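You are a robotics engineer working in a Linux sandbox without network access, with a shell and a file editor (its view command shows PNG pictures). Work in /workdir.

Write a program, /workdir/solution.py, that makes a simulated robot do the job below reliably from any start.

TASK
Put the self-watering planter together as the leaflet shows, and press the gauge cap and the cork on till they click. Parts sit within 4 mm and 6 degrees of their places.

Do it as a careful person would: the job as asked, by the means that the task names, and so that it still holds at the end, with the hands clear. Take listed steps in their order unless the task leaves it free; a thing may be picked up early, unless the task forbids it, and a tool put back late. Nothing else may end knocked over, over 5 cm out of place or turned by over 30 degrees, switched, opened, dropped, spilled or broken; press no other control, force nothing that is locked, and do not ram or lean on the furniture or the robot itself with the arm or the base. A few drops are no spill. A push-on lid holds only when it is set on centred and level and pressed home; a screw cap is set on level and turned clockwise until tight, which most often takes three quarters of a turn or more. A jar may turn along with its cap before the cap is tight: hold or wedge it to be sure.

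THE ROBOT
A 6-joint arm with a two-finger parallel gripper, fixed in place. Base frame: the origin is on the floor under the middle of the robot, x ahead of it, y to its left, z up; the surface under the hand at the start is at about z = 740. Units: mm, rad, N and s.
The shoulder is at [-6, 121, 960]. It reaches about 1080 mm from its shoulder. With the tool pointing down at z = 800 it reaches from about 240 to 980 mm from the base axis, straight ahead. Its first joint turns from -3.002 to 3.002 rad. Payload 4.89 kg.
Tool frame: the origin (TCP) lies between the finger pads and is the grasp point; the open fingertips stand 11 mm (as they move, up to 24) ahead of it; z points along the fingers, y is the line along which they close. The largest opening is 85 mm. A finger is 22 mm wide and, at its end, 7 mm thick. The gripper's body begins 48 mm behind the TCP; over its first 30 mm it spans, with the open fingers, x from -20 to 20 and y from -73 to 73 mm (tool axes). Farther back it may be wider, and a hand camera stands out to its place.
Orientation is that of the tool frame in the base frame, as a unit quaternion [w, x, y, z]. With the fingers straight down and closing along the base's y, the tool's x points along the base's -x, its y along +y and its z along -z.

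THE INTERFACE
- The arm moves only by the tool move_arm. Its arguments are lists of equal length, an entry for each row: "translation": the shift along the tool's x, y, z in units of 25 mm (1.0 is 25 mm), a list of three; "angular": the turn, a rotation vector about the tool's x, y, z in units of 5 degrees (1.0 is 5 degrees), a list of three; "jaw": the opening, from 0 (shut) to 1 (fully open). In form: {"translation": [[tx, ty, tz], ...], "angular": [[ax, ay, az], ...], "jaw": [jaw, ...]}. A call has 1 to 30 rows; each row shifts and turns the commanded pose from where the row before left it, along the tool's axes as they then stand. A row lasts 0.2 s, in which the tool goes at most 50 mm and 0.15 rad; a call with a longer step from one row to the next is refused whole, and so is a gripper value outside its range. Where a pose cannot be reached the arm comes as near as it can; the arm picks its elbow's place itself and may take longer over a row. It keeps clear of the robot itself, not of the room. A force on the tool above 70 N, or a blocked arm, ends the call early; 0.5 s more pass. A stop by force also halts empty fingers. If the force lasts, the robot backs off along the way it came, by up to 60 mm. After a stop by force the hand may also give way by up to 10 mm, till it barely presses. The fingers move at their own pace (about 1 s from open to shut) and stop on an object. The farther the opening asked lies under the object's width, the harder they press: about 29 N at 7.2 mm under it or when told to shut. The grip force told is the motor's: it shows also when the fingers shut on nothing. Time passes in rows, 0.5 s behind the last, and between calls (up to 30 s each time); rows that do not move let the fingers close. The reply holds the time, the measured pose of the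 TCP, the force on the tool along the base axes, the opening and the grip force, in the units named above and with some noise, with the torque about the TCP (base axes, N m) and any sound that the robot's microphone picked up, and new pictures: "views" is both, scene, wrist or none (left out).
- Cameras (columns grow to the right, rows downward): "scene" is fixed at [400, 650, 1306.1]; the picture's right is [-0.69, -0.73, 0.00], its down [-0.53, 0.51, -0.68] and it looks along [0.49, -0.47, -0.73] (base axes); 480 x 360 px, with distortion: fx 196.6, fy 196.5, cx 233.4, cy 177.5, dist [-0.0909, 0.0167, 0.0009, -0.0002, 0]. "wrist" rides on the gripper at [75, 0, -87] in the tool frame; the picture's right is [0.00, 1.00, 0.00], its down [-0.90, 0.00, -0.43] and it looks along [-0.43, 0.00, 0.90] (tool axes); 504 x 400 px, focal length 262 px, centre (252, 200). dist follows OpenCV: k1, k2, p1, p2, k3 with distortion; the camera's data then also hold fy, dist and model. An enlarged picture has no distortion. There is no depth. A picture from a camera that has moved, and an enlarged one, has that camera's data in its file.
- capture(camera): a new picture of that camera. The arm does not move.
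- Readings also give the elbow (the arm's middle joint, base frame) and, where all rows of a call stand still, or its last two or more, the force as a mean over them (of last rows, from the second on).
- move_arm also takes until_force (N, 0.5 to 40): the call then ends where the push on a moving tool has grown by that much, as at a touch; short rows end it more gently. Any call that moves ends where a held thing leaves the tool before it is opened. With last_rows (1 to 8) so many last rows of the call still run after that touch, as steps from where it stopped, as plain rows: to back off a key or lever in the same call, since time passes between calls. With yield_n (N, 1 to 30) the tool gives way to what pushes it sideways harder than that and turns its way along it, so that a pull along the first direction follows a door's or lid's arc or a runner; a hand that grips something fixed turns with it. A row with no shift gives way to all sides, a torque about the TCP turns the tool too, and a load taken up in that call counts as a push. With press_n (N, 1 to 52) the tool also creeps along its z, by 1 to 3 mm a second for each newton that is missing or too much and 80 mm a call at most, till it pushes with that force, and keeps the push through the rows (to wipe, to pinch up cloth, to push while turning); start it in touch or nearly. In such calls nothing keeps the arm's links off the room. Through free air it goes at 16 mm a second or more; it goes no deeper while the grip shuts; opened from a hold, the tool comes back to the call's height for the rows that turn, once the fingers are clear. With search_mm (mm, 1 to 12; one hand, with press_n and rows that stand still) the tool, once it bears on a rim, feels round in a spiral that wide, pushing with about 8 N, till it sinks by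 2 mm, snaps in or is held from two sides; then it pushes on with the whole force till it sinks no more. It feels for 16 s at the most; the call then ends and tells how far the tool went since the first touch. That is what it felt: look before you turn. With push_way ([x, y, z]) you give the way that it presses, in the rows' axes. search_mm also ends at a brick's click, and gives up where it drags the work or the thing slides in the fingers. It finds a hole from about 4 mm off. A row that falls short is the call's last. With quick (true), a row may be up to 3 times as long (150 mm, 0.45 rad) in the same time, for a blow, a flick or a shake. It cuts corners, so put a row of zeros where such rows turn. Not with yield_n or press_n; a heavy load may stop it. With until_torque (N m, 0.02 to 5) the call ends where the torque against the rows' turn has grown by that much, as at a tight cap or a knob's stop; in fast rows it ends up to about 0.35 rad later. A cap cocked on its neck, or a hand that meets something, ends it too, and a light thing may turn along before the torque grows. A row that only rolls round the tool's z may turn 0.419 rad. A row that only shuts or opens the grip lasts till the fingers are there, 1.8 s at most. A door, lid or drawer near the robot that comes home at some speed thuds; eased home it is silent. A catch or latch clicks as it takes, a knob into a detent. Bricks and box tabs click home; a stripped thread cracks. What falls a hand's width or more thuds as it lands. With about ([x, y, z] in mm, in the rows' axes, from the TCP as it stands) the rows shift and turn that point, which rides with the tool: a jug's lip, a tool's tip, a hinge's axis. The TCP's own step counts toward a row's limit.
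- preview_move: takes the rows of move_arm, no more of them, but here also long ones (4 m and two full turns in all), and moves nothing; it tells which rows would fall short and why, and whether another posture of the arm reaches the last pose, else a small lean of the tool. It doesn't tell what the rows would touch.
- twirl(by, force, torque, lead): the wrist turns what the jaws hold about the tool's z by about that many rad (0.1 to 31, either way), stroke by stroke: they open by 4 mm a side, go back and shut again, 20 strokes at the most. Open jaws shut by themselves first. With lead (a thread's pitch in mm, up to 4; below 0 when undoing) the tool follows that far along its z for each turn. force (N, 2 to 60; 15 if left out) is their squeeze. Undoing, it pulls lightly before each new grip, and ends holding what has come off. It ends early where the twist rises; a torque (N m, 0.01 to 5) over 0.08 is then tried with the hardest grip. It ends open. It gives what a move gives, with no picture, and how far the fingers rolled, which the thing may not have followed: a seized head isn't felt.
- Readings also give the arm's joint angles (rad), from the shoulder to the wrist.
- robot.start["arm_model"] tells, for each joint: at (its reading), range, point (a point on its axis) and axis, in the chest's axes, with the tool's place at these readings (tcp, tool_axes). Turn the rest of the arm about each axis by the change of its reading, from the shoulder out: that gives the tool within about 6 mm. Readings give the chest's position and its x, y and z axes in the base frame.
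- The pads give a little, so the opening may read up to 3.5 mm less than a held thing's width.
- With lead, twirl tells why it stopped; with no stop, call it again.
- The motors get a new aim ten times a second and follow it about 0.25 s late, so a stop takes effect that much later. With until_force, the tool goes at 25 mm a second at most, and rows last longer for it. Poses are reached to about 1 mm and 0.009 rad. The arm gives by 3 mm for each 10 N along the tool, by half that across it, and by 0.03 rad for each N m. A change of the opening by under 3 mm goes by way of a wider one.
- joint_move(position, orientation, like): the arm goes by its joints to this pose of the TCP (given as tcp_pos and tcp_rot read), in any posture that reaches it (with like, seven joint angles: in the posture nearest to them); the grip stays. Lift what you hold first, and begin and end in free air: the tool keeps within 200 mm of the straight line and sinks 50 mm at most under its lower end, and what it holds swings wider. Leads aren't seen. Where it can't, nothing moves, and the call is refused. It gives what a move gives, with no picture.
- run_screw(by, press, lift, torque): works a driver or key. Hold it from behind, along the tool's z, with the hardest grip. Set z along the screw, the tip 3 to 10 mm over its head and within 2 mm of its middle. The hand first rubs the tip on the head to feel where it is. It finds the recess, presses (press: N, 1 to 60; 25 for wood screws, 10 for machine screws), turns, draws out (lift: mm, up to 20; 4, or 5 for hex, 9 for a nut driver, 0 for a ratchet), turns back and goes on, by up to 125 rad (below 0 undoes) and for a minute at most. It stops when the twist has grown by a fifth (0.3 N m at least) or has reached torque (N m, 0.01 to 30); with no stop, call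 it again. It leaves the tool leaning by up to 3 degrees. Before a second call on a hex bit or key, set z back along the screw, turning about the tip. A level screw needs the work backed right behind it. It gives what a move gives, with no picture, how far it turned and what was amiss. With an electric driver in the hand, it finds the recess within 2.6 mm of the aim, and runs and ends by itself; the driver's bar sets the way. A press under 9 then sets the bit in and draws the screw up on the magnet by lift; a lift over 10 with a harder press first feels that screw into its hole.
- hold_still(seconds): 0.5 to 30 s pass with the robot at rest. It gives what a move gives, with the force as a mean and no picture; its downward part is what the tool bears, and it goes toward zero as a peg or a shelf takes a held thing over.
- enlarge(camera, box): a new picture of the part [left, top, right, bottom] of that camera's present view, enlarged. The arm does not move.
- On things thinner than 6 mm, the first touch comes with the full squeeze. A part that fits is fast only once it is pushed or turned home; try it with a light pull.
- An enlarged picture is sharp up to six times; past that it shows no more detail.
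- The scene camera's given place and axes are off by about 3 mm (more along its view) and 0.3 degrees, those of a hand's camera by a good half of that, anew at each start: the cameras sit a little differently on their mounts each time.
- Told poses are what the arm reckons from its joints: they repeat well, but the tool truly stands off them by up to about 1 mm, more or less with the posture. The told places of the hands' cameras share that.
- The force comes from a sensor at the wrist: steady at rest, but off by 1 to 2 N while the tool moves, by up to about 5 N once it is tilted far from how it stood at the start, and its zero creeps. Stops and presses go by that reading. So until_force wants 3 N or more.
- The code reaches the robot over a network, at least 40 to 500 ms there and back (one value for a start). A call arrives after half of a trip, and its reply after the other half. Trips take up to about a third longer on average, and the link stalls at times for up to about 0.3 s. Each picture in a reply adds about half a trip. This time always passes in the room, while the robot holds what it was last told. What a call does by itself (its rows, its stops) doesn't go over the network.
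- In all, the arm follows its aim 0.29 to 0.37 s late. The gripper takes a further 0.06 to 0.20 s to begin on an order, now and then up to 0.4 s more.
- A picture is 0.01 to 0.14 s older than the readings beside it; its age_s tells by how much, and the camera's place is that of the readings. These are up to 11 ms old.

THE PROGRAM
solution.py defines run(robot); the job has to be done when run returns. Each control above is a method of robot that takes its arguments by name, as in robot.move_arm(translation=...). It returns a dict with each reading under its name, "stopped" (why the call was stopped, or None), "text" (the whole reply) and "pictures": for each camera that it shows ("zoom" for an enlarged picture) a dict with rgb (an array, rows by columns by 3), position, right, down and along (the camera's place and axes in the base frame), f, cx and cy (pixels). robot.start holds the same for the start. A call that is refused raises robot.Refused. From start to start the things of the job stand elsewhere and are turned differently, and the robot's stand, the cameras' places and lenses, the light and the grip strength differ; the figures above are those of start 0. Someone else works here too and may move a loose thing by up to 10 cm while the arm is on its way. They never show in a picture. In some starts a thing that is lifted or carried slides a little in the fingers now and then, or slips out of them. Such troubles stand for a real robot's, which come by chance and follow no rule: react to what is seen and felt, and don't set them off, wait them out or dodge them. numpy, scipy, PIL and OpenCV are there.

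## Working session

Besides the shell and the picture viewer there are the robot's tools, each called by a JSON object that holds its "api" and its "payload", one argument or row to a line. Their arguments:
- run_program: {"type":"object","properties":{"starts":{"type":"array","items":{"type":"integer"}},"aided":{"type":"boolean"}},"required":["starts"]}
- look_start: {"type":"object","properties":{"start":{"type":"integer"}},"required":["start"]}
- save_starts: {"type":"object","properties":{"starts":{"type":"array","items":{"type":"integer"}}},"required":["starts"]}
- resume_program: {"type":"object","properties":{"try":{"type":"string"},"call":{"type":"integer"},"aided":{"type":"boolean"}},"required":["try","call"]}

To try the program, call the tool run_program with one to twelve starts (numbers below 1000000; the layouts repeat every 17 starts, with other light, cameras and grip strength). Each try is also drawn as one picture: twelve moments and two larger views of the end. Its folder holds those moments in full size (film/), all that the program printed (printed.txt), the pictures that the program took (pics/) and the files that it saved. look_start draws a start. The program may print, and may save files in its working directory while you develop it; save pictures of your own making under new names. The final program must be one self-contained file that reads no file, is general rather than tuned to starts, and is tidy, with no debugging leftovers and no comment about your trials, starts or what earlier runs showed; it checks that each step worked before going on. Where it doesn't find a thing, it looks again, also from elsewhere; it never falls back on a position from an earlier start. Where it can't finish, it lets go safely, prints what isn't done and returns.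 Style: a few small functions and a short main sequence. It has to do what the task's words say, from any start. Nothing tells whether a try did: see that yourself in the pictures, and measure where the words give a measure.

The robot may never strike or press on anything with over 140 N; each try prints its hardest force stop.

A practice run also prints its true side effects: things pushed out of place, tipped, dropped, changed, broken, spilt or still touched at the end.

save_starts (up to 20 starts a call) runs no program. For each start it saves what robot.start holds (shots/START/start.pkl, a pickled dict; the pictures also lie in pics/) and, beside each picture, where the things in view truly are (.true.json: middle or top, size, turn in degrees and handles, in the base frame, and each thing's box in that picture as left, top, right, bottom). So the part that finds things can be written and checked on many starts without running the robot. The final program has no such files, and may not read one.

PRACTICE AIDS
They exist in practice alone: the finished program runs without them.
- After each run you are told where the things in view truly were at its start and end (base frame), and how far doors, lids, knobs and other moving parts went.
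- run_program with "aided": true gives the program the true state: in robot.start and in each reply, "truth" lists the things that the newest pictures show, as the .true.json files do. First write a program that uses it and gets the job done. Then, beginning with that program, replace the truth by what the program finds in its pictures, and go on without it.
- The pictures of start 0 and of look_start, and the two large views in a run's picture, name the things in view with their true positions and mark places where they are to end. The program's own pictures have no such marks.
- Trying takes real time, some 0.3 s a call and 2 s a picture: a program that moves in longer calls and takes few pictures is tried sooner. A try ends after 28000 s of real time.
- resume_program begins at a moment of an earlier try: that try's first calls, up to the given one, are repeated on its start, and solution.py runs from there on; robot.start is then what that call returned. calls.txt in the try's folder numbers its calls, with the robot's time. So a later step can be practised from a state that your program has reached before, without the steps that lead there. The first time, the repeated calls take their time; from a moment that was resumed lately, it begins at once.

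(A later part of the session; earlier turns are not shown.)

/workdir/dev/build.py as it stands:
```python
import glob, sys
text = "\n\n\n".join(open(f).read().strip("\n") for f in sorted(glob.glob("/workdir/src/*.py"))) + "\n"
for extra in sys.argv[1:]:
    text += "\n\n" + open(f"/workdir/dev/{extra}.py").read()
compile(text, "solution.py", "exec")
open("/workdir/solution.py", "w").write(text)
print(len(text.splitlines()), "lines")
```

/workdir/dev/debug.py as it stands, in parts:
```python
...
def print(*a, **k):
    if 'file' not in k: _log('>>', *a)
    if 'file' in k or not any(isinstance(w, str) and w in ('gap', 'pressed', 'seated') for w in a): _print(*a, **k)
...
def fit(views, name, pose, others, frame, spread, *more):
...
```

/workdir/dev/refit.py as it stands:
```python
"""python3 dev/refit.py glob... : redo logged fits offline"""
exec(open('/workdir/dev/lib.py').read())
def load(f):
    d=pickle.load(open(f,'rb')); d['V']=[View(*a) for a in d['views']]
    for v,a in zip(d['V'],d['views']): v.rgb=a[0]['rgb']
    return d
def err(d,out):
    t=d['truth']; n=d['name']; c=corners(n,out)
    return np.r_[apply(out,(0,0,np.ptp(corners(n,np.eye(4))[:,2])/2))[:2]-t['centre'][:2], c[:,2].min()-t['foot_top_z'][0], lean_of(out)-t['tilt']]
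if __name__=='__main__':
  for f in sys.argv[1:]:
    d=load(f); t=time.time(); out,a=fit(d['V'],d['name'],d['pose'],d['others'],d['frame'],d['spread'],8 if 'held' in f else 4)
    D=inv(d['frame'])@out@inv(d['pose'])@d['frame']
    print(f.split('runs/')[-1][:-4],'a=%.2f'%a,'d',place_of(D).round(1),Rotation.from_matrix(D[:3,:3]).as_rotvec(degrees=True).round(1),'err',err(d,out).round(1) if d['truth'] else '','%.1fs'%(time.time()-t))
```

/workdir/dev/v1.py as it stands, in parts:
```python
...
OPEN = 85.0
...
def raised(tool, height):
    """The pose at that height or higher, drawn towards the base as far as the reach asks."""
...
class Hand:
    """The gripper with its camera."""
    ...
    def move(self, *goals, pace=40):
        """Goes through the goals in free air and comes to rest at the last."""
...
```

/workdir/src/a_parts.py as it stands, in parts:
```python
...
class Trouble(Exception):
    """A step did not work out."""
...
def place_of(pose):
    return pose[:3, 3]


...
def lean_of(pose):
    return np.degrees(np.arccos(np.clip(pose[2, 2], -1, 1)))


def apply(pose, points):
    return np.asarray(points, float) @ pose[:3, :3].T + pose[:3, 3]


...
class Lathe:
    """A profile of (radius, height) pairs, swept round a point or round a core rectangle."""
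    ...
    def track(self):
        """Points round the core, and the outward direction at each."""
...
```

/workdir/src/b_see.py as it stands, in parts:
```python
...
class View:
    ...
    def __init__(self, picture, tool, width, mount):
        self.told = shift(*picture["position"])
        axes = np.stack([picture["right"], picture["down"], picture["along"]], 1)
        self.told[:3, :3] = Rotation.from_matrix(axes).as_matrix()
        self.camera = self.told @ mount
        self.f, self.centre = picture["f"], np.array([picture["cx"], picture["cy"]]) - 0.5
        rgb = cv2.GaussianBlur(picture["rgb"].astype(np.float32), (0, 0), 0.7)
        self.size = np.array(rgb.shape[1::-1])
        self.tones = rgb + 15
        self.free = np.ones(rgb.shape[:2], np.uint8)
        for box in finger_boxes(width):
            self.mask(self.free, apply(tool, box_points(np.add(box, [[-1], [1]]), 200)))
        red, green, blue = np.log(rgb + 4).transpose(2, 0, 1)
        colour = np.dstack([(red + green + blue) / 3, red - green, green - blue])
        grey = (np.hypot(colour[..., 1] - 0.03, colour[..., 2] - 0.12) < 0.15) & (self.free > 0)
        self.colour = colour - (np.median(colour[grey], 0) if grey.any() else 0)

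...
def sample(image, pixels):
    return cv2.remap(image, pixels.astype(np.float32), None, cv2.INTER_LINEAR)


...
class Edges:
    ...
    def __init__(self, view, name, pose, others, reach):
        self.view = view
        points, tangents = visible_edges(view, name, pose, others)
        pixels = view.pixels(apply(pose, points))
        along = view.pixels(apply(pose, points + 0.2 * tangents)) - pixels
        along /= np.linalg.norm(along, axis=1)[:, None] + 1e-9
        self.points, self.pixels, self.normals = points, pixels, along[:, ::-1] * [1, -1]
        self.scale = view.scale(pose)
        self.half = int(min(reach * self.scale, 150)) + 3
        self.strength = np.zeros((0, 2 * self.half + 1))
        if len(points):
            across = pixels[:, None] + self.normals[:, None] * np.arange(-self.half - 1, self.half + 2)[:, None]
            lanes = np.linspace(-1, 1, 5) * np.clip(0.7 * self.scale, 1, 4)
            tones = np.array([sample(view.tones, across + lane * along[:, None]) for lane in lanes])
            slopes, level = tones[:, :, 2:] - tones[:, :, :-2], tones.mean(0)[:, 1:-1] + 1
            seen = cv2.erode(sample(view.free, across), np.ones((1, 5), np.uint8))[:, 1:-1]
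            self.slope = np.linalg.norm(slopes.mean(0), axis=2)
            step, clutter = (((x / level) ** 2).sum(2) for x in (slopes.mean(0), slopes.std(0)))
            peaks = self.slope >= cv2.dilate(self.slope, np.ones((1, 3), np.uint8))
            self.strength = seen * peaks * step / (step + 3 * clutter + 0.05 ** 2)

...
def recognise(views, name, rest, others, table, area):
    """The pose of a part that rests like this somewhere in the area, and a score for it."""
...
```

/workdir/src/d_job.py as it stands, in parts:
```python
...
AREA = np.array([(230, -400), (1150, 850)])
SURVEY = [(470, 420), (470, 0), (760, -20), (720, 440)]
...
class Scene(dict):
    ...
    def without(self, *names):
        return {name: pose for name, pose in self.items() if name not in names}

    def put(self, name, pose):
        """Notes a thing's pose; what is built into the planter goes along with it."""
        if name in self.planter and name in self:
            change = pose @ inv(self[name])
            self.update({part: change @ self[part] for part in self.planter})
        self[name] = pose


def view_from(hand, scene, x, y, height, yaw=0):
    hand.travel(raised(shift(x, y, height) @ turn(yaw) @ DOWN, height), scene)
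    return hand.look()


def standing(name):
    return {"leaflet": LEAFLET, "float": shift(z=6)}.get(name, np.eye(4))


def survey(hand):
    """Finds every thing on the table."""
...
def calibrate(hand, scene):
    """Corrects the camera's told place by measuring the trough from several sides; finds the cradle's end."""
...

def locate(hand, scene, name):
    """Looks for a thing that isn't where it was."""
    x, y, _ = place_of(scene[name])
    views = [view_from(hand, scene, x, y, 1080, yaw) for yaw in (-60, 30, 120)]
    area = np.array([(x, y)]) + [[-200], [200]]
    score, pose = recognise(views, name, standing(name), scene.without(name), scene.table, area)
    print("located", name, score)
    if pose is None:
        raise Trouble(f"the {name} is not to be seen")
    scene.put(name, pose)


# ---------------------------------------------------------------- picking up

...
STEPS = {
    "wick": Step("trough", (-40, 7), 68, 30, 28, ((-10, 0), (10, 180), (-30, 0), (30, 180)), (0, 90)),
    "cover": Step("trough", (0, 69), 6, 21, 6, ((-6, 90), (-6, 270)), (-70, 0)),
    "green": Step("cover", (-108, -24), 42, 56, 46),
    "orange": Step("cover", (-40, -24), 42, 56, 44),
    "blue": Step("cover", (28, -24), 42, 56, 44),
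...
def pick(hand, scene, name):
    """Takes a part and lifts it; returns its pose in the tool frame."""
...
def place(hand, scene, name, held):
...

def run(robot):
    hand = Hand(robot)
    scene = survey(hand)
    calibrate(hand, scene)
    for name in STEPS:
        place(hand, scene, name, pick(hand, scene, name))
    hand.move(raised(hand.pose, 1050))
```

```bash
cd /workdir && ls runs | tail -20 && ls runs/012_start1 && cat runs/012_start1/log.txt | tail -40; cat dev/lib.py; cat dev/mont.py
```

```text
006_start7
006_start8
007_start10
007_start11
007_start12
007_start13
007_start14
007_start15
007_start16
007_start9
008_start4
009_start4
010_start4
011_start4
012_start0
012_start1
012_start2
012_start3
012_start5
012_start6
calls.txt
f020_calibrate_trough.jpg
f020_calibrate_trough.pkl
f021_calibrate_trough.jpg
f021_calibrate_trough.pkl
f022_calibrate_trough.jpg
f022_calibrate_trough.pkl
f023_track_wick.jpg
f023_track_wick.pkl
f024_track_trough.jpg
f024_track_trough.pkl
f025_measure_held_wick.jpg
f025_measure_held_wick.pkl
f026_measure_held_wick.jpg
f026_measure_held_wick.pkl
f027_measure_held_wick.jpg
f027_measure_held_wick.pkl
film
film.png
log.txt
pics
printed.txt
solution.py
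[23 67s]       mv 17  [629.9, 229.8, 984.7] F [-0.3, -0.6, -2.8] w 30.1   
[24 67s] fit024 track trough a=0.78 at [720.2 200.7 740. ] yaw -89.9 d [0.  0.3 0. ] [ 0.  0. -0.] err [0.24 0.68] dz 0.0
[25 70s]    truth wick [630.0, 240.0, 952.0] -> [720.0, 241.0, 863.0] 90.0 0 [843.0, 882.0]
[25 70s]       mv 7  [719.9, 230.9, 895.0] F [-0.6, 0.2, -2.9] w 30.1   
[26 70s] fit025 measure_held wick a=0.92 at [720.  242.2 849.1] yaw 90.1 d [-0.8 -0.  -5. ] [ 0.   0.3 -0.1] err [0.   1.17] dz 6.0
[27 72s]    truth wick [720.0, 241.0, 863.0] -> [720.0, 240.0, 833.0] 90.0 0 [814.0, 852.0]
[27 72s]       mv 5  [720.3, 228.7, 865.1] F [-0.2, -0.7, -2.7] w 30.1   
[28 79s]    truth wick [720.0, 240.0, 833.0] -> [720.0, 240.0, 782.0] 90.0 0 [762.0, 801.0]
[28 79s]       mv 30 {'until_force': 6} [720.2, 229.2, 814.0] F [-0.3, 0.0, -3.3] w 30.1   
[29 82s]    truth wick [720.0, 240.0, 782.0] -> [720.0, 240.0, 766.0] 90.0 0 [747.0, 784.0]
[29 82s]       mv 16 {'until_force': 6} [720.2, 229.3, 797.9] F [-0.3, -0.1, -2.2] w 30.1  stopped in row 13: the force on the tool changed by as much as was asked; the commanded po 
[29 82s] >> wick gap [ 0.2 -0.1  5. ]
[30 85s]    truth wick [720.0, 240.0, 766.0] -> [720.0, 240.0, 838.0] 90.0 0 [820.0, 857.0]
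[30 85s]       mv 9  [720.1, 229.5, 870.5] F [0.0, -0.2, -3.6] w 30.1   
[31 86s]    truth wick [720.0, 240.0, 838.0] -> [720.0, 240.0, 859.0] 90.0 0 [840.0, 877.0]
[31 86s]       mv 2  [720.1, 229.4, 890.9] F [-0.7, 0.0, -3.4] w 30.1   
[32 86s] fit026 measure_held wick a=0.92 at [720.2 240.9 846. ] yaw 90.1 d [-0.1 -0.  -0.9] [-0.  -0.3 -0. ] err [0.22 0.8 ] dz 6.6
[33 88s]    truth wick [720.0, 240.0, 859.0] -> [720.0, 240.0, 832.0] 90.0 0 [813.0, 850.0]
[33 88s]       mv 4  [719.6, 229.8, 864.0] F [-0.4, -0.1, -3.5] w 30.1   
[34 95s]    truth wick [720.0, 240.0, 832.0] -> [720.0, 240.0, 780.0] 90.0 1 [761.0, 800.0]
[34 95s]       mv 30 {'until_force': 6} [719.9, 229.5, 812.9] F [-0.3, -0.1, -3.4] w 30.1   
[35 98s]    truth wick [720.0, 240.0, 780.0] -> [720.0, 240.0, 766.0] 90.0 0 [747.0, 784.0]
[35 98s]       mv 16 {'until_force': 6} [720.3, 229.4, 797.8] F [-0.9, 0.3, -1.8] w 30.1  stopped in row 12: the force on the tool changed by as much as was asked; the commanded po 
[35 98s] >> wick gap [0.3 0.  5.9]
[36 101s]    truth wick [720.0, 240.0, 766.0] -> [720.0, 240.0, 838.0] 90.0 0 [818.0, 857.0]
[36 101s]       mv 9  [720.0, 230.2, 870.0] F [-0.5, -0.1, -3.6] w 30.1   
[37 102s]    truth wick [720.0, 240.0, 838.0] -> [720.0, 240.0, 857.0] 90.0 0 [839.0, 876.0]
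[37 102s]       mv 2  [719.9, 229.7, 889.6] F [-0.3, 0.2, -3.1] w 30.1   
[38 102s] fit027 measure_held wick a=0.93 at [720.2 241.2 845.2] yaw 90.2 d [ 0.1  0.  -0.4] [ 0.  -0.6 -0. ] err [0.12 1.03] dz 6.1
[39 104s]    truth wick [720.0, 240.0, 857.0] -> [720.0, 240.0, 831.0] 90.0 1 [812.0, 851.0]
[39 104s]       mv 4  [720.0, 229.4, 863.8] F [-0.7, -0.3, -2.9] w 30.1   
[40 111s]    truth wick [720.0, 240.0, 831.0] -> [720.0, 239.0, 780.0] 90.0 1 [760.0, 799.0]
[40 111s]       mv 30 {'until_force': 6} [719.8, 229.3, 812.4] F [0.0, -0.2, -2.9] w 30.1   
[41 114s]    truth wick [720.0, 239.0, 780.0] -> [720.0, 239.0, 766.0] 90.0 0 [747.0, 785.0]
[41 114s]       mv 16 {'until_force': 6} [720.1, 229.1, 798.2] F [-0.5, 0.4, -1.7] w 30.1  stopped in row 12: the force on the tool changed by as much as was asked; the commanded po 
[41 114s] >> wick gap [ 0.1 -0.5  6.7]
[42 117s]    truth wick [720.0, 239.0, 766.0] -> [720.0, 240.0, 836.0] 90.0 1 [817.0, 856.0]
[42 117s]       mv 9  [720.5, 229.7, 868.8] F [-0.4, -0.2, -3.6] w 30.1   
[42 117s] >> TROUBLE the wick won't go in
[42 117s] cpu 23.564628034000002
import json, glob, time, pickle, sys
exec(open('/workdir/src/a_parts.py').read()); exec(open('/workdir/src/b_see.py').read()); exec(open('/workdir/dev/truth.py').read())
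np.set_printoptions(suppress=True,precision=2,linewidth=200)
CAM=np.eye(4); CAM[:3,:3]=Rotation.from_matrix(np.array([[0,1,0],[-.9032,0,-.4293],[-.4293,0,.9032]]).T).as_matrix(); CAM[:3,3]=[75,0,-86.5]
def loadpic(f):
    p=json.load(open(f.replace('.png','.json'))); p['rgb']=cv2.imread(f)[:,:,::-1].copy(); return p
def mkview(p,width=85,mount=np.eye(4)):
    if isinstance(p,str): p=loadpic(p)
    c=shift(*p['position']); c[:3,:3]=Rotation.from_matrix(np.stack([p['right'],p['down'],p['along']],1)).as_matrix()
    v=View(p,c@inv(CAM),width,mount); v.rgb=p['rgb']; return v
def tpose(n,t):
    P=shift(t[0],t[1],746 if n=='float' else 740)@turn(t[2])
    return P@shift(y=-96)@LEAFLET if n=='leaflet' else P
def overlay(v,scene,names=None,sc=2,gam=.7):
    im=np.clip((v.rgb[:,:,::-1]/255.)**gam*255,0,255).astype(np.uint8); im[v.free==0,0]+=40
    im=cv2.resize(im,None,fx=sc,fy=sc,interpolation=cv2.INTER_CUBIC)
    for n in names or scene:
        P,_=visible_edges(v,n,scene[n],scene)
        for u,w in (v.pixels(apply(scene[n],P))+.5)*sc-.5:
            cv2.circle(im,(int(round(u)),int(round(w))),1,(0,255,0),-1)
    return im
import sys, cv2, numpy as np, glob, os
def mont(files, out, cols=3, flip=False, scale=1):
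    ims=[]
    for f in files:
        im=cv2.imread(f)
        if flip: im=im[::-1,::-1].copy()
        c=np.zeros((400,504,3),np.uint8)
        if im.shape[0]>400 or im.shape[1]>504:
            s=min(400/im.shape[0],504/im.shape[1]); im=cv2.resize(im,None,fx=s,fy=s,interpolation=cv2.INTER_AREA)
        c[:im.shape[0],:im.shape[1]]=im
        cv2.putText(c,'/'.join(f.split('/')[-3:]).replace('pics/','').replace('.png',''),(3,14),0,0.45,(0,255,255),1)
        ims.append(c)
    while len(ims)%cols: ims.append(ims[0]*0)
    m=np.vstack([np.hstack(ims[i:i+cols]) for i in range(0,len(ims),cols)])
    if scale!=1: m=cv2.resize(m,None,fx=scale,fy=scale,interpolation=cv2.INTER_AREA)
    cv2.imwrite(out,m)
if __name__=='__main__':
    a=sys.argv[1:]
    flip='-f' in a
    if flip: a.remove('-f')
    cols=3;sc=1
    if '-c' in a: i=a.index('-c'); cols=int(a[i+1]); del a[i:i+2]
    if '-s' in a: i=a.index('-s'); sc=float(a[i+1]); del a[i:i+2]
    mont(a[1:],a[0],cols,flip,sc)
```

View /workdir/start0/pics/000_scene.png

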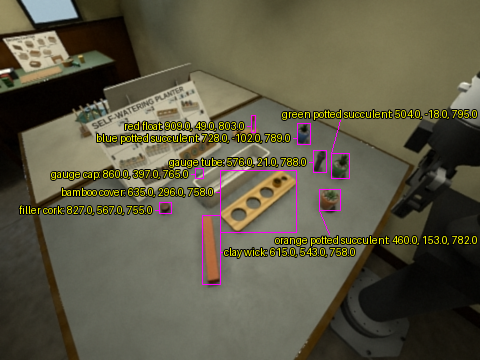

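```bash
cd /workdir && python3 dev/mont.py -c 3 -s 1.0 /tmp/m.png runs/012_start1/f025*.jpg runs/012_start3/f0*held*.jpg runs/012_start0/f0*held*.jpg runs/012_start2/f0*held*.jpg; ls runs/012_start*/f*held*.pkl; OMP_NUM_THREADS=1 python3 dev/refit.py runs/012_start*/f*held*.pkl runs/011_start4/f*held*.pkl
```

```text
runs/012_start0/f022_measure_held_wick.pkl
runs/012_start1/f025_measure_held_wick.pkl
runs/012_start1/f026_measure_held_wick.pkl
runs/012_start1/f027_measure_held_wick.pkl
runs/012_start2/f030_measure_held_wick.pkl
runs/012_start3/f024_measure_held_wick.pkl
runs/012_start3/f025_measure_held_wick.pkl
runs/012_start3/f026_measure_held_wick.pkl
runs/012_start5/f029_measure_held_wick.pkl
runs/012_start6/f025_measure_held_wick.pkl
012_start0/f022_measure_held_wick a=0.88 d [ 0.1 -0.1  0.7] [ 0.  -0.1 -0.2] err [ 0.2  0.6  3.9 -0.8] 0.2s
012_start1/f025_measure_held_wick a=0.92 d [-0.8 -0.  -5. ] [ 0.   0.3 -0.1] err [0.  1.2 6.  0.1] 0.2s
012_start1/f026_measure_held_wick a=0.92 d [-0.1 -0.  -0.9] [-0.  -0.3 -0. ] err [0.2 0.8 6.6 0.3] 0.2s
012_start1/f027_measure_held_wick a=0.93 d [ 0.1  0.  -0.4] [ 0.  -0.6 -0. ] err [0.1 1.  6.1 0.7] 0.2s
012_start2/f030_measure_held_wick a=0.82 d [-0.6  1.   0. ] [ 0.  -0.1  0.1] err [-1.   0.6  1.   0.1] 0.2s
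012_start3/f024_measure_held_wick a=0.90 d [-0.3 -0.1 -2.7] [ 0.  -1.5 -0.1] err [-0.7  1.1  1.5  1.8] 0.2s
012_start3/f025_measure_held_wick a=0.93 d [ 0.3 -0.2  0.3] [-0.  -0.2  0.1] err [ 0.1  1.1  5.7 -1.8] 0.2s
012_start3/f026_measure_held_wick a=0.92 d [-0.1 -0.  -0.2] [ 0.  -0.1  0.1] err [ 0.3  0.6  5.7 -1.7] 0.2s
012_start5/f029_measure_held_wick a=0.83 d [-1.9  0.   3.8] [-0.   1.5  0.3] err [-1.4  2.1  3.4 -0.7] 0.2s
012_start6/f025_measure_held_wick a=0.89 d [ 0.5 -0.3  4.3] [ 0.  -1.7 -0.1] err [ 0.9  0.  -6.4  1.8] 0.2s
011_start4/f026_measure_held_wick a=0.82 d [-0.  -0.5  4.4] [ 0.  -0.8  0. ] err [ 0.3  1.1 -4.   0.8] 0.2s
011_start4/f027_measure_held_wick a=0.84 d [-0.  -0.5  5.7] [ 0.  -0.6 -0.1] err [ 0.4 -2.8 -3.6  0.7] 0.2s
011_start4/f031_measure_held_cover a=0.74 d [-0.3  0.2 -0.3] [-0.4 -0.1 -0.3] err [0.7 0.2 1.4 0.3] 0.7s
011_start4/f035_measure_held_green a=0.77 d [-0.1  0.5  0.1] [ 0.1 -0.1 -0. ] err [-0.   0.9  0.1  0.1] 0.3s
011_start4/f039_measure_held_orange a=0.78 d [0.1 0.3 0.3] [ 0.1 -0.1 -0. ] err [-0.2  0.8  0.2  0.2] 0.3s
011_start4/f043_measure_held_blue a=0.82 d [ 0.2  0.5 -0.1] [ 0.1 -0.2 -0. ] err [-0.2  1.4  0.5  0.2] 0.3s
011_start4/f047_measure_held_tube a=0.75 d [-0.8  0.5 -0.1] [ 0.5 -0.1 -0. ] err [-0.7  1.5  0.2  0.4] 0.5s
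011_start4/f051_measure_held_float a=0.74 d [ 1.   0.1 -2. ] [-0.1 -0.6 -0. ] err [-0.3  0.   1.2  0.6] 0.3s
011_start4/f055_measure_held_cap a=0.73 d [ 0.3  0.5 -0.6] [ 0.   0.1 -0. ] err [-0.   1.   0.3  0.3] 0.3s
011_start4/f059_measure_held_cork a=0.72 d [-0.4  0.5  0.2] [ 0.  -1.2  0. ] err [-0.6  1.9  0.   1.4] 0.3s
```

View /tmp/m.png

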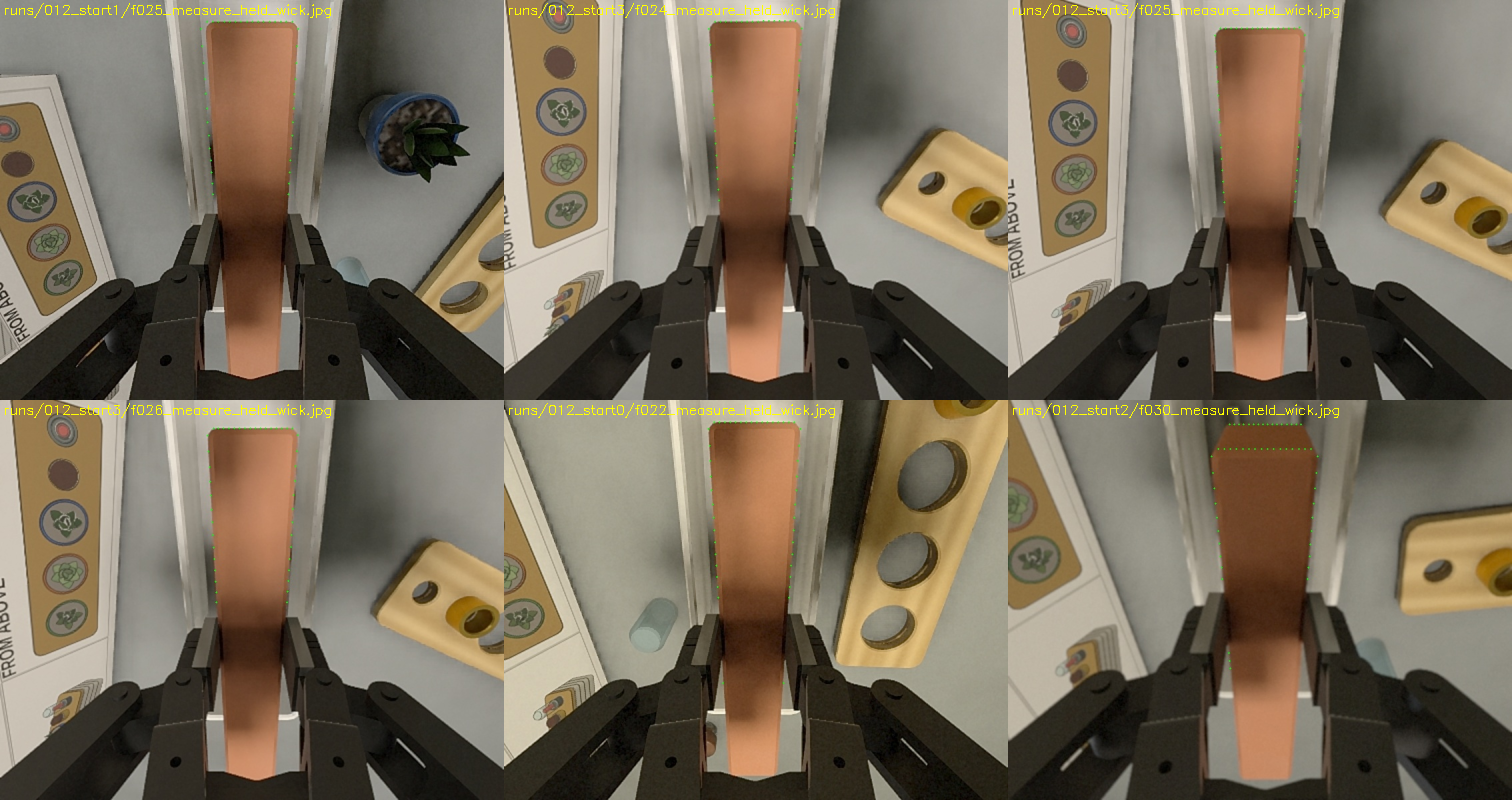

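```bash
cd /workdir && cat > /tmp/t1.py <<'EOF'
exec(open('/workdir/dev/refit.py').read().split("if __name__")[0])
fs=sorted(glob.glob('runs/012_start*/f*held_wick.pkl')+glob.glob('runs/011_start4/f*held_wick.pkl'))
ds=[load(f) for f in fs]
def test(tag):
    out=[]
    for d in ds:
        o,a=fit(d['V'],d['name'],d['pose'],d['others'],d['frame'],d['spread'],8)
        e=apply(o,(0,0,19))-d['truth']['centre']
        out.append([*e,lean_of(o)-d['truth']['tilt'],a])
    print(tag); print(np.array(out).T.round(1))
test('base')
src=open('/workdir/src/a_parts.py').read()
old=Lathe.rims
def rims(self, eye):
        base, out = self.track()
        faces = self.faces()
        for r, z, pair in zip(self.r, self.z, zip(faces, faces[1:])):
            points = base + r * out + [0, 0, z]
            ray = eye - points
            lower, upper = (n[0] * (ray * out).sum(1) + n[1] * ray[:, 2] > 0 for n in pair)
            crease = pair[0] @ pair[1] < 0.9
            shows = (lower | upper) if crease else (lower != upper)
            yield points[shows], np.cross([0, 0, 1], out[shows])
Lathe.rims=rims
test('crease')
for d in ds:
    for v in d['V']:
        t=v.tones; m=t.mean(2,keepdims=True); v.t0=t
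        v.tones=(t-m)*2+0.0*m+100
test('crease+chroma')
Lathe.rims=old
test('chroma')
EOF
OMP_NUM_THREADS=1 python3 /tmp/t1.py
```

```text
base
[[ 0.3  0.4  0.2  0.   0.2  0.1 -1.  -0.7  0.1  0.3 -1.4  0.9]
 [ 1.1 -2.8  0.6  1.2  0.8  1.   0.6  1.1  1.1  0.6  2.1 -0. ]
 [-3.8 -3.5  2.2  5.1  6.   7.2  0.2  3.5  2.9  3.2  1.6 -3.5]
 [ 0.8  0.7 -0.8  0.1  0.3  0.7  0.1  1.8 -1.8 -1.7 -0.7  1.8]
 [ 0.8  0.8  0.9  0.9  0.9  0.9  0.8  0.9  0.9  0.9  0.8  0.9]]
crease
[[-0.3 -0.2  0.3  0.   0.2  0.1 -0.3 -0.6  0.2  0.4 -1.4  0.7]
 [ 1.  -2.8  0.3  1.2  0.8  1.  -0.3  0.7  0.7  0.3  0.8  0.6]
 [ 1.2  2.   0.2  5.4  5.8  6.6  5.   0.4  0.7  0.9 12.8  6.3]
 [ 0.4  0.5  0.4  0.3  0.2  0.2  0.5  0.2 -0.7 -0.8 -0.9  0.7]
 [ 0.8  0.8  0.8  0.8  0.9  0.9  0.6  0.7  0.7  0.7  0.7  0.8]]
crease+chroma
[[-1.  -0.2  0.3  0.   0.2  0.1 -0.3 -0.6 -0.2  0.3 -1.5  0.8]
 [ 1.  -2.8  0.4  1.3  0.8  1.  -0.3  0.8  1.7  0.7 -0.4  1.2]
 [ 6.8  2.2  0.5  5.7  5.7  6.7  4.9  0.9  7.5  2.8 -0.9  8.7]
 [ 0.4  0.6  0.2  0.3  0.1  0.2  0.6  0.1 -1.9 -1.9  1.3  1.9]
 [ 0.6  0.6  0.7  0.7  0.7  0.7  0.5  0.6  0.6  0.6  0.6  0.6]]
chroma
[[-0.2 -0.2  0.2 -0.3 -0.2 -0.3 -0.6 -0.6  0.1  0.4 -1.4  0.3]
 [ 0.9 -2.8  0.7  0.9  0.6  0.7  0.7  1.   1.2  0.7  0.2  0.6]
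 [ 1.5  2.   2.5  1.   1.7  2.7 -0.4  1.8  3.1  2.8  1.2  2. ]
 [ 0.3  0.3 -0.8  0.5  0.9  1.   0.2  0.7 -1.6 -1.9 -0.7  1.1]
 [ 0.7  0.8  0.9  0.9  0.9  0.9  0.7  0.9  0.9  1.   0.9  0.9]]
```

```bash
cd /workdir && python3 - <<'EOF'
import re
p='src/b_see.py'; s=open(p).read()
s=s.replace("""        self.tones = rgb + 15
""","""        self.tones, self.tints = rgb + 15, 2 * (rgb - rgb.mean(2, keepdims=True)) + 100
""")
s=s.replace("""            tones = np.array([sample(view.tones, across + lane * along[:, None]) for lane in lanes])
""","""            image = view.tints if name == "wick" else view.tones
            tones = np.array([sample(image, across + lane * along[:, None]) for lane in lanes])
""")
open(p,'w').write(s)
EOF
OMP_NUM_THREADS=1 python3 dev/refit.py runs/012_start*/f*track_wick.pkl runs/011_start4/f*place*wick.pkl runs/012_start*/f*place*wick.pkl; python3 dev/build.py debug
```

```text
012_start0/f020_track_wick a=0.92 d [-0.3 -0.5  0. ] [ 0.   0.  -0.1] err [0.3 0.2 1.  0. ] 0.1s
012_start1/f023_track_wick a=0.97 d [1.5 2.6 0. ] [0.  0.  0.4] err [-0.   0.4  1.   0. ] 0.1s
012_start2/f028_track_wick a=0.90 d [2.1 1.9 0. ] [0.  0.  0.2] err [0.1 0.4 1.  0. ] 0.1s
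012_start3/f022_track_wick a=0.87 d [-0.8 -1.3  0. ] [0.  0.  0.2] err [-0.2 -0.2  1.   0. ] 0.1s
012_start5/f027_track_wick a=0.94 d [-2.9  2.2  0. ] [ 0.   0.  -0.2] err [-0.2  0.4  1.   0. ] 0.1s
012_start6/f023_track_wick a=0.95 d [-1.1  3.6  0. ] [0. 0. 0.] err [0.5 1.1 1.  0. ] 0.1s
011_start4/f028_place_wick a=0.87 d [ 0.1 -0.6  0.1] [0.  0.1 0.3] err [-0.1  0.5  1.   0.1] 0.1s
012_start0/f023_place_wick a=0.85 d [ 0.1 -0.1 -0.3] [-0.  -0.5  0.1] err [ 0.3 -0.2 -0.2  0.5] 0.1s
012_start2/f031_place_wick a=0.82 d [-3.5  0.8 -4.7] [-0.3  2.9  0.6] err [-0.4  2.5 -8.5  2.9] 0.1s
012_start5/f030_place_wick a=0.86 d [-0.1  0.2 -0.5] [-0.1 -0.1  0.2] err [-0.7 -0.4  0.3  0.2] 0.1s
012_start6/f026_place_wick a=0.81 d [-1.  -0.2 -0.8] [0.2 0.3 0.2] err [ 0.9 -0.2 -0.3  0.3] 0.1s
953 lines
```

{"api": "run_program", "payload": {
  "starts": [1],
  "aided": true
}}

```text
start 1: the program ran to its end; ended at 102 s after 40 calls; force stops 0; side effects: none; picture: runs/013_start1/film.png
truly, at the start (base frame, mm): clay wick middle [752.0, 491.0, 758.0], turned -1.0 degrees; bamboo cover middle [455.0, 297.0, 758.0], turned -108.0 degrees; green potted succulent middle [546.0, -103.0, 795.0], turned -87.0 degrees; orange potted succulent middle [779.0, -172.0, 782.0], turned -114.0 degrees; blue potted succulent middle [610.0, 207.0, 789.0], turned 42.0 degrees; gauge tube middle [764.0, -9.0, 788.0], turned -166.0 degrees; red float middle [691.0, -73.0, 803.0], turned -93.0 degrees; gauge cap middle [616.0, 371.0, 765.0], turned 123.0 degrees; filler cork middle [710.0, 606.0, 755.0], turned -68.0 degrees; ceramic trough middle [720.0, 200.0, 777.0], turned -90.0 degrees; gauge holder middle [694.0, -41.0, 758.0], turned -93.0 degrees
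truly, at the end (base frame, mm): clay wick middle [721.0, 241.0, 765.0], turned 90.0 degrees; bamboo cover middle [458.0, 302.0, 758.0], turned -108.0 degrees; green potted succulent middle [546.0, -103.0, 795.0], turned -87.0 degrees; orange potted succulent middle [779.0, -172.0, 782.0], turned -114.0 degrees; blue potted succulent middle [610.0, 207.0, 789.0], turned 42.0 degrees; gauge tube middle [764.0, -9.0, 788.0], turned -166.0 degrees; red float middle [691.0, -73.0, 803.0], turned -93.0 degrees; gauge cap middle [616.0, 371.0, 765.0], turned 123.0 degrees; filler cork middle [710.0, 606.0, 755.0], turned -68.0 degrees; ceramic trough middle [720.0, 200.0, 777.0], turned -90.0 degrees; gauge holder middle [694.0, -41.0, 758.0], turned -93.0 degrees; planter leaflet middle [971.0, 382.0, 873.0], turned -90.0 degrees
TROUBLE the arm was stopped on its way (stopped in row 8: the held thing left the tool; the commanded pose is now the measured one)
```

```bash
cd /workdir && tail -22 runs/013_start1/log.txt; tail -3 runs/013_start1/calls.txt | cut -c1-600
```

```text
[28 71s]    truth wick [720.0, 241.0, 863.0] -> [721.0, 241.0, 837.0] 90.0 0 [819.0, 856.0]
[28 71s]       mv 4  [720.9, 230.6, 870.4] F [-0.8, -0.3, -2.9] w 30.1   
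[29 78s]    truth wick [721.0, 241.0, 837.0] -> [721.0, 241.0, 786.0] 90.0 0 [768.0, 805.0]
[29 78s]       mv 30 {'until_force': 6} [720.7, 230.7, 818.9] F [0.0, -0.3, -3.4] w 30.1   
[30 82s]    truth wick [721.0, 241.0, 786.0] -> [721.0, 241.0, 766.0] 90.0 0 [747.0, 784.0]
[30 82s]       mv 16 {'until_force': 6} [721.1, 230.7, 798.3] F [-0.2, -0.4, -2.2] w 30.1  stopped in row 16: the force on the tool changed by as much as was asked; the commanded po 
[30 82s] >> wick gap [0.5 0.7 0.6]
[31 83s]       mv 2  [721.1, 230.7, 798.3] F [-0.2, -0.1, -0.3] w 37.8   
[32 86s]       mv 10  [721.0, 230.4, 926.3] F [-0.6, -0.2, -0.4] w 37.8   
[33 86s] fit027 place wick a=0.92 at [721.3 241.4 746.9] yaw 90.1 d [ 0.5 -1.  -0.1] [ 0.1 -0.4 -0. ] err [0.37 0.32] dz 0.3
[33 86s] >> wick seated [ 0.5 -1.  -0.1] 0.4 0.92
[34 91s]       mv 19  [456.8, 301.2, 843.5] F [-0.7, -0.2, 0.3] w 41.6   
[35 91s] fit028 track cover a=0.78 at [455.5 297.1 740. ] yaw -107.6 d [1. 2. 0.] [0. 0. 0.] err [0.52 0.13] dz 0.0
[36 93s]       mv 2  [457.1, 302.9, 814.3] F [-0.1, -0.1, 0.0] w 41.6   
[37 96s]       mv 10 {'until_force': 6} [456.9, 303.1, 769.0] F [-0.5, -0.2, -0.2] w 41.6   
[38 98s]       mv 2  [456.9, 303.2, 769.3] F [-0.3, 0.1, -0.2] w 20.8   
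[39 100s]    truth cover [455.0, 297.0, 758.0] -> [455.0, 297.0, 808.0] -107.0 0 [790.0, 826.0]
[39 100s]       mv 5  [456.8, 302.2, 819.0] F [-0.6, -0.1, -2.1] w 20.8   
[40 102s]    truth cover [455.0, 297.0, 808.0] -> [458.0, 302.0, 758.0] -108.0 0 [740.0, 776.0]
[40 102s]       mv 14  [565.0, 271.8, 921.6] F [0.1, -1.2, 0.0] w 0.0  stopped in row 8: the held thing left the tool; the commanded pose is now the measured one 
[40 102s] >> TROUBLE the arm was stopped on its way (stopped in row 8: the held thing left the tool; the commanded pose is now the measured one)
[40 102s] cpu 21.610256012999997
38 97.7 s move_arm
39 99.6 s move_arm
40 101.7 s move_arm
```

View /workdir/runs/013_start1/film.png

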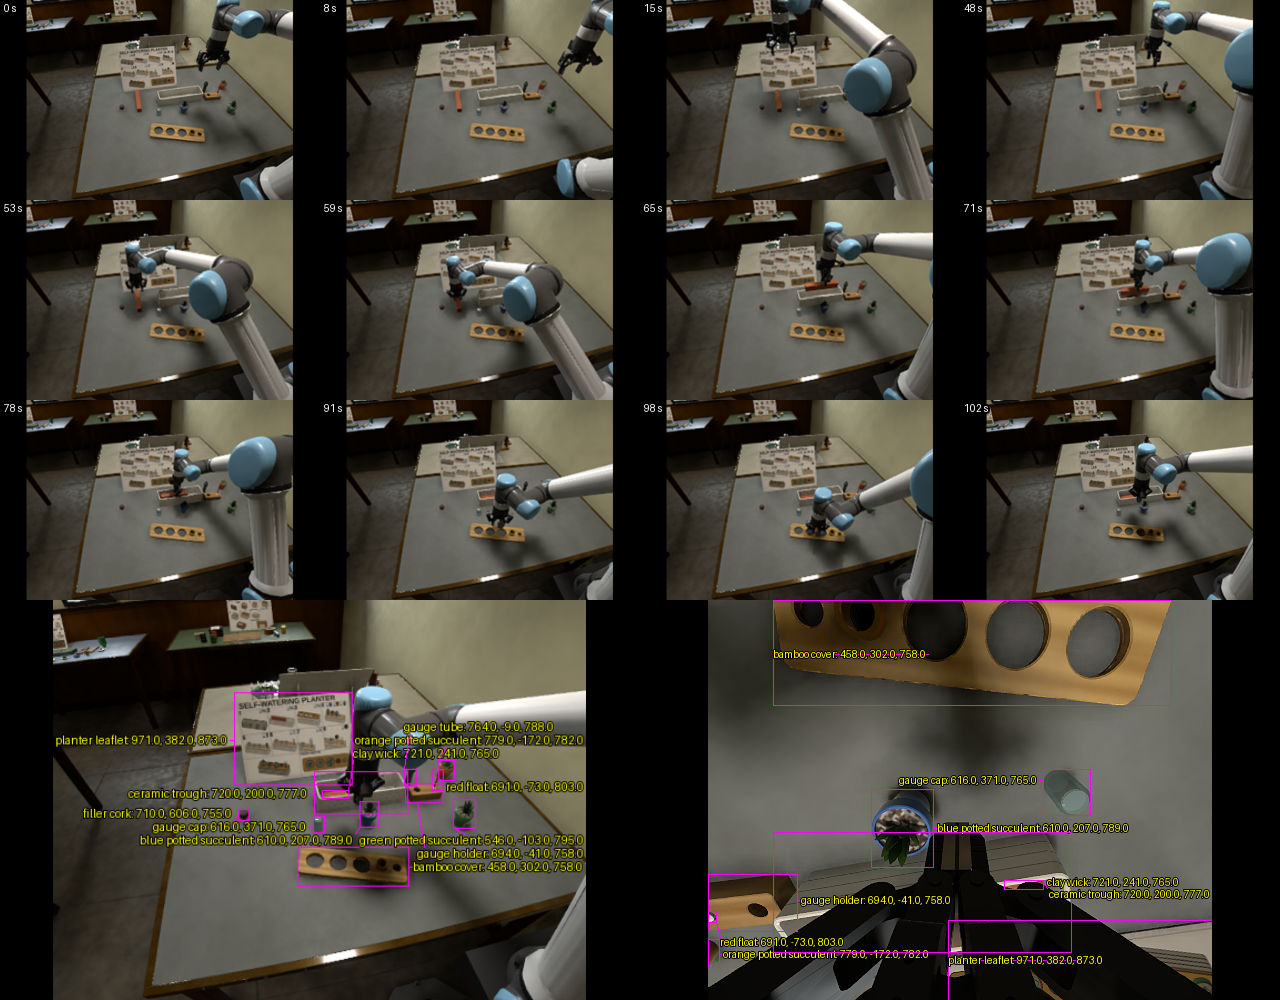

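```bash
cd /workdir
python3 - <<'EOF'
p='/workdir/src/d_job.py'; s=open(p).read()
a=s.index("def locate("); b=s.index("# ---------------------------------------------------------------- picking up")
s=s[:a]+'''def locate(hand, scene, name, near):
    """Looks for a thing that isn't where it was."""
    others = scene.without(name)
    hand.opening = OPEN
    hand.move(raised(hand.pose, 1080))
    views = [view_from(hand, others, *near[:2], 1080, yaw) for yaw in (-60, 30, 120)]
    views += [view_from(hand, others, x, y, 1130) for x, y in SURVEY]
    score, pose = recognise(views, name, standing(name), others, scene.table, AREA)
    print("located", name, score)
    if pose is None:
        raise Trouble(f"the {name} is not to be seen")
    scene.put(name, pose)


'''+s[b:]
s=s.replace("        locate(hand, scene, name)\n","        locate(hand, scene, name, place_of(scene[name]))\n")
a=s.index("def run(robot)")
s=s[:a]+'''def run(robot):
    hand = Hand(robot)
    scene = survey(hand)
    calibrate(hand, scene)
    for name in STEPS:
        for _ in range(3):
            try:
                place(hand, scene, name, pick(hand, scene, name))
                break
            except Trouble as trouble:
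                print(f"{name}: {trouble}"[:80])
                if hand.opening == 0 and hand.width > 3:
                    raise
                locate(hand, scene, name, place_of(hand.pose))
        else:
            return
    hand.move(raised(hand.pose, 1050))
'''
open(p,'w').write(s)
EOF
python3 dev/build.py debug
```

```text
965 lines
```

{"api": "run_program", "payload": {
  "starts": [1],
  "aided": true
}}

```text
start 1: the program ran to its end; ended at 365 s after 168 calls; force stops 0; side effects: none; picture: runs/014_start1/film.png
truly, at the start (base frame, mm): clay wick middle [752.0, 491.0, 758.0], turned -1.0 degrees; bamboo cover middle [455.0, 297.0, 758.0], turned -108.0 degrees; green potted succulent middle [546.0, -103.0, 795.0], turned -87.0 degrees; orange potted succulent middle [779.0, -172.0, 782.0], turned -114.0 degrees; blue potted succulent middle [610.0, 207.0, 789.0], turned 42.0 degrees; gauge tube middle [764.0, -9.0, 788.0], turned -166.0 degrees; red float middle [691.0, -73.0, 803.0], turned -93.0 degrees; gauge cap middle [616.0, 371.0, 765.0], turned 123.0 degrees; filler cork middle [710.0, 606.0, 755.0], turned -68.0 degrees; ceramic trough middle [720.0, 200.0, 777.0], turned -90.0 degrees; gauge holder middle [694.0, -41.0, 758.0], turned -93.0 degrees
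truly, at the end (base frame, mm): bamboo cover middle [720.0, 200.0, 827.0], turned -90.0 degrees; green potted succulent middle [721.0, 307.0, 840.0], turned -37.0 degrees; orange potted succulent middle [721.0, 240.0, 827.0], turned -69.0 degrees; blue potted succulent middle [721.0, 171.0, 834.0], turned 101.0 degrees; gauge tube middle [720.0, 72.0, 805.0], turned -121.0 degrees; red float middle [719.0, 72.0, 818.0], turned -49.0 degrees; gauge cap middle [720.0, 72.0, 871.0], turned -163.0 degrees; filler cork middle [720.0, 117.0, 846.0], turned -24.0 degrees; ceramic trough middle [720.0, 200.0, 777.0], turned -90.0 degrees; gauge holder middle [694.0, -41.0, 758.0], turned -93.0 degrees; planter leaflet middle [971.0, 382.0, 873.0], turned -90.0 degrees
```

```bash
cd /workdir && cat > dev/sum.py <<'EOF'
"""python3 dev/sum.py runs/X... : one line per part"""
import sys,re
for r in sys.argv[1:]:
    print('==',r)
    line=''
    for l in open(r+'/log.txt'):
        m=re.match(r'\[(\d+) (\d+)s\] (.*)',l); 
        if not m: continue
        c,t,x=m.groups()
        f=re.match(r'fit(\d+) (\w+) (\w+) a=([\d.]+) at .* d \[(.*?)\] \[(.*?)\]',x)
        if f and f[2] not in('recognise','calibrate'):
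            d=[float(v) for v in (f[5]+' '+f[6]).split()]
            big=' '.join('%s%.1f'%(k,v) for k,v in zip(['x','y','z','R','P','Y'],d) if abs(v)>=(6 if f[2]=='track' else 1.5))
            line+=' %s:%s %s%s'%(f[2].replace('measure_','')[:2],f[3][:3],f[4][1:],' <'+big+'>' if big else '')
        elif x.startswith('>>'):
            w=x[3:].split()
            if 'gap' in w[:2] or 'pressed' in w[:2]: line+=' '+w[1][0]+'='+re.search(r'(-?[\d.]+) *\]',x)[1]+('*' if 'snap' in x else '')
            elif 'seated' in w[:2]: print(c,line); line=''
            else: print(c,line,'!!',x[3:]); line=''
EOF
python3 dev/sum.py runs/014_start1
```

```text
== runs/014_start1
34  tr:wic .93 tr:tro .71 he:wic .93 g=0.7 pl:wic .91
51  tr:cov .74 tr:tro .75 he:cov .75 g=0.5 pl:cov .80
67  tr:gre .74 tr:cov .77 he:gre .72 g=0.1 pl:gre .83
83  tr:ora .80 tr:cov .70 he:ora .75 g=0.5 pl:ora .84
98  tr:blu .80 tr:cov .68 he:blu .77 g=0.4 pl:blu .82
115  tr:tub .77 tr:cov .66 he:tub .75 g=0.7 pl:tub .81
131  tr:flo .68 tr:cov .72 he:flo .73 g=0.7 pl:flo .72 <y-1.5 z2.0>
149  tr:cap .74 tr:cov .78 he:cap .71 g=2.6 p=1.3* pl:cap .80
167  tr:cor .76 tr:cov .78 he:cor .71 g=3.8 p=-1.6* pl:cor .82 <z-2.9 R2.6>
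```

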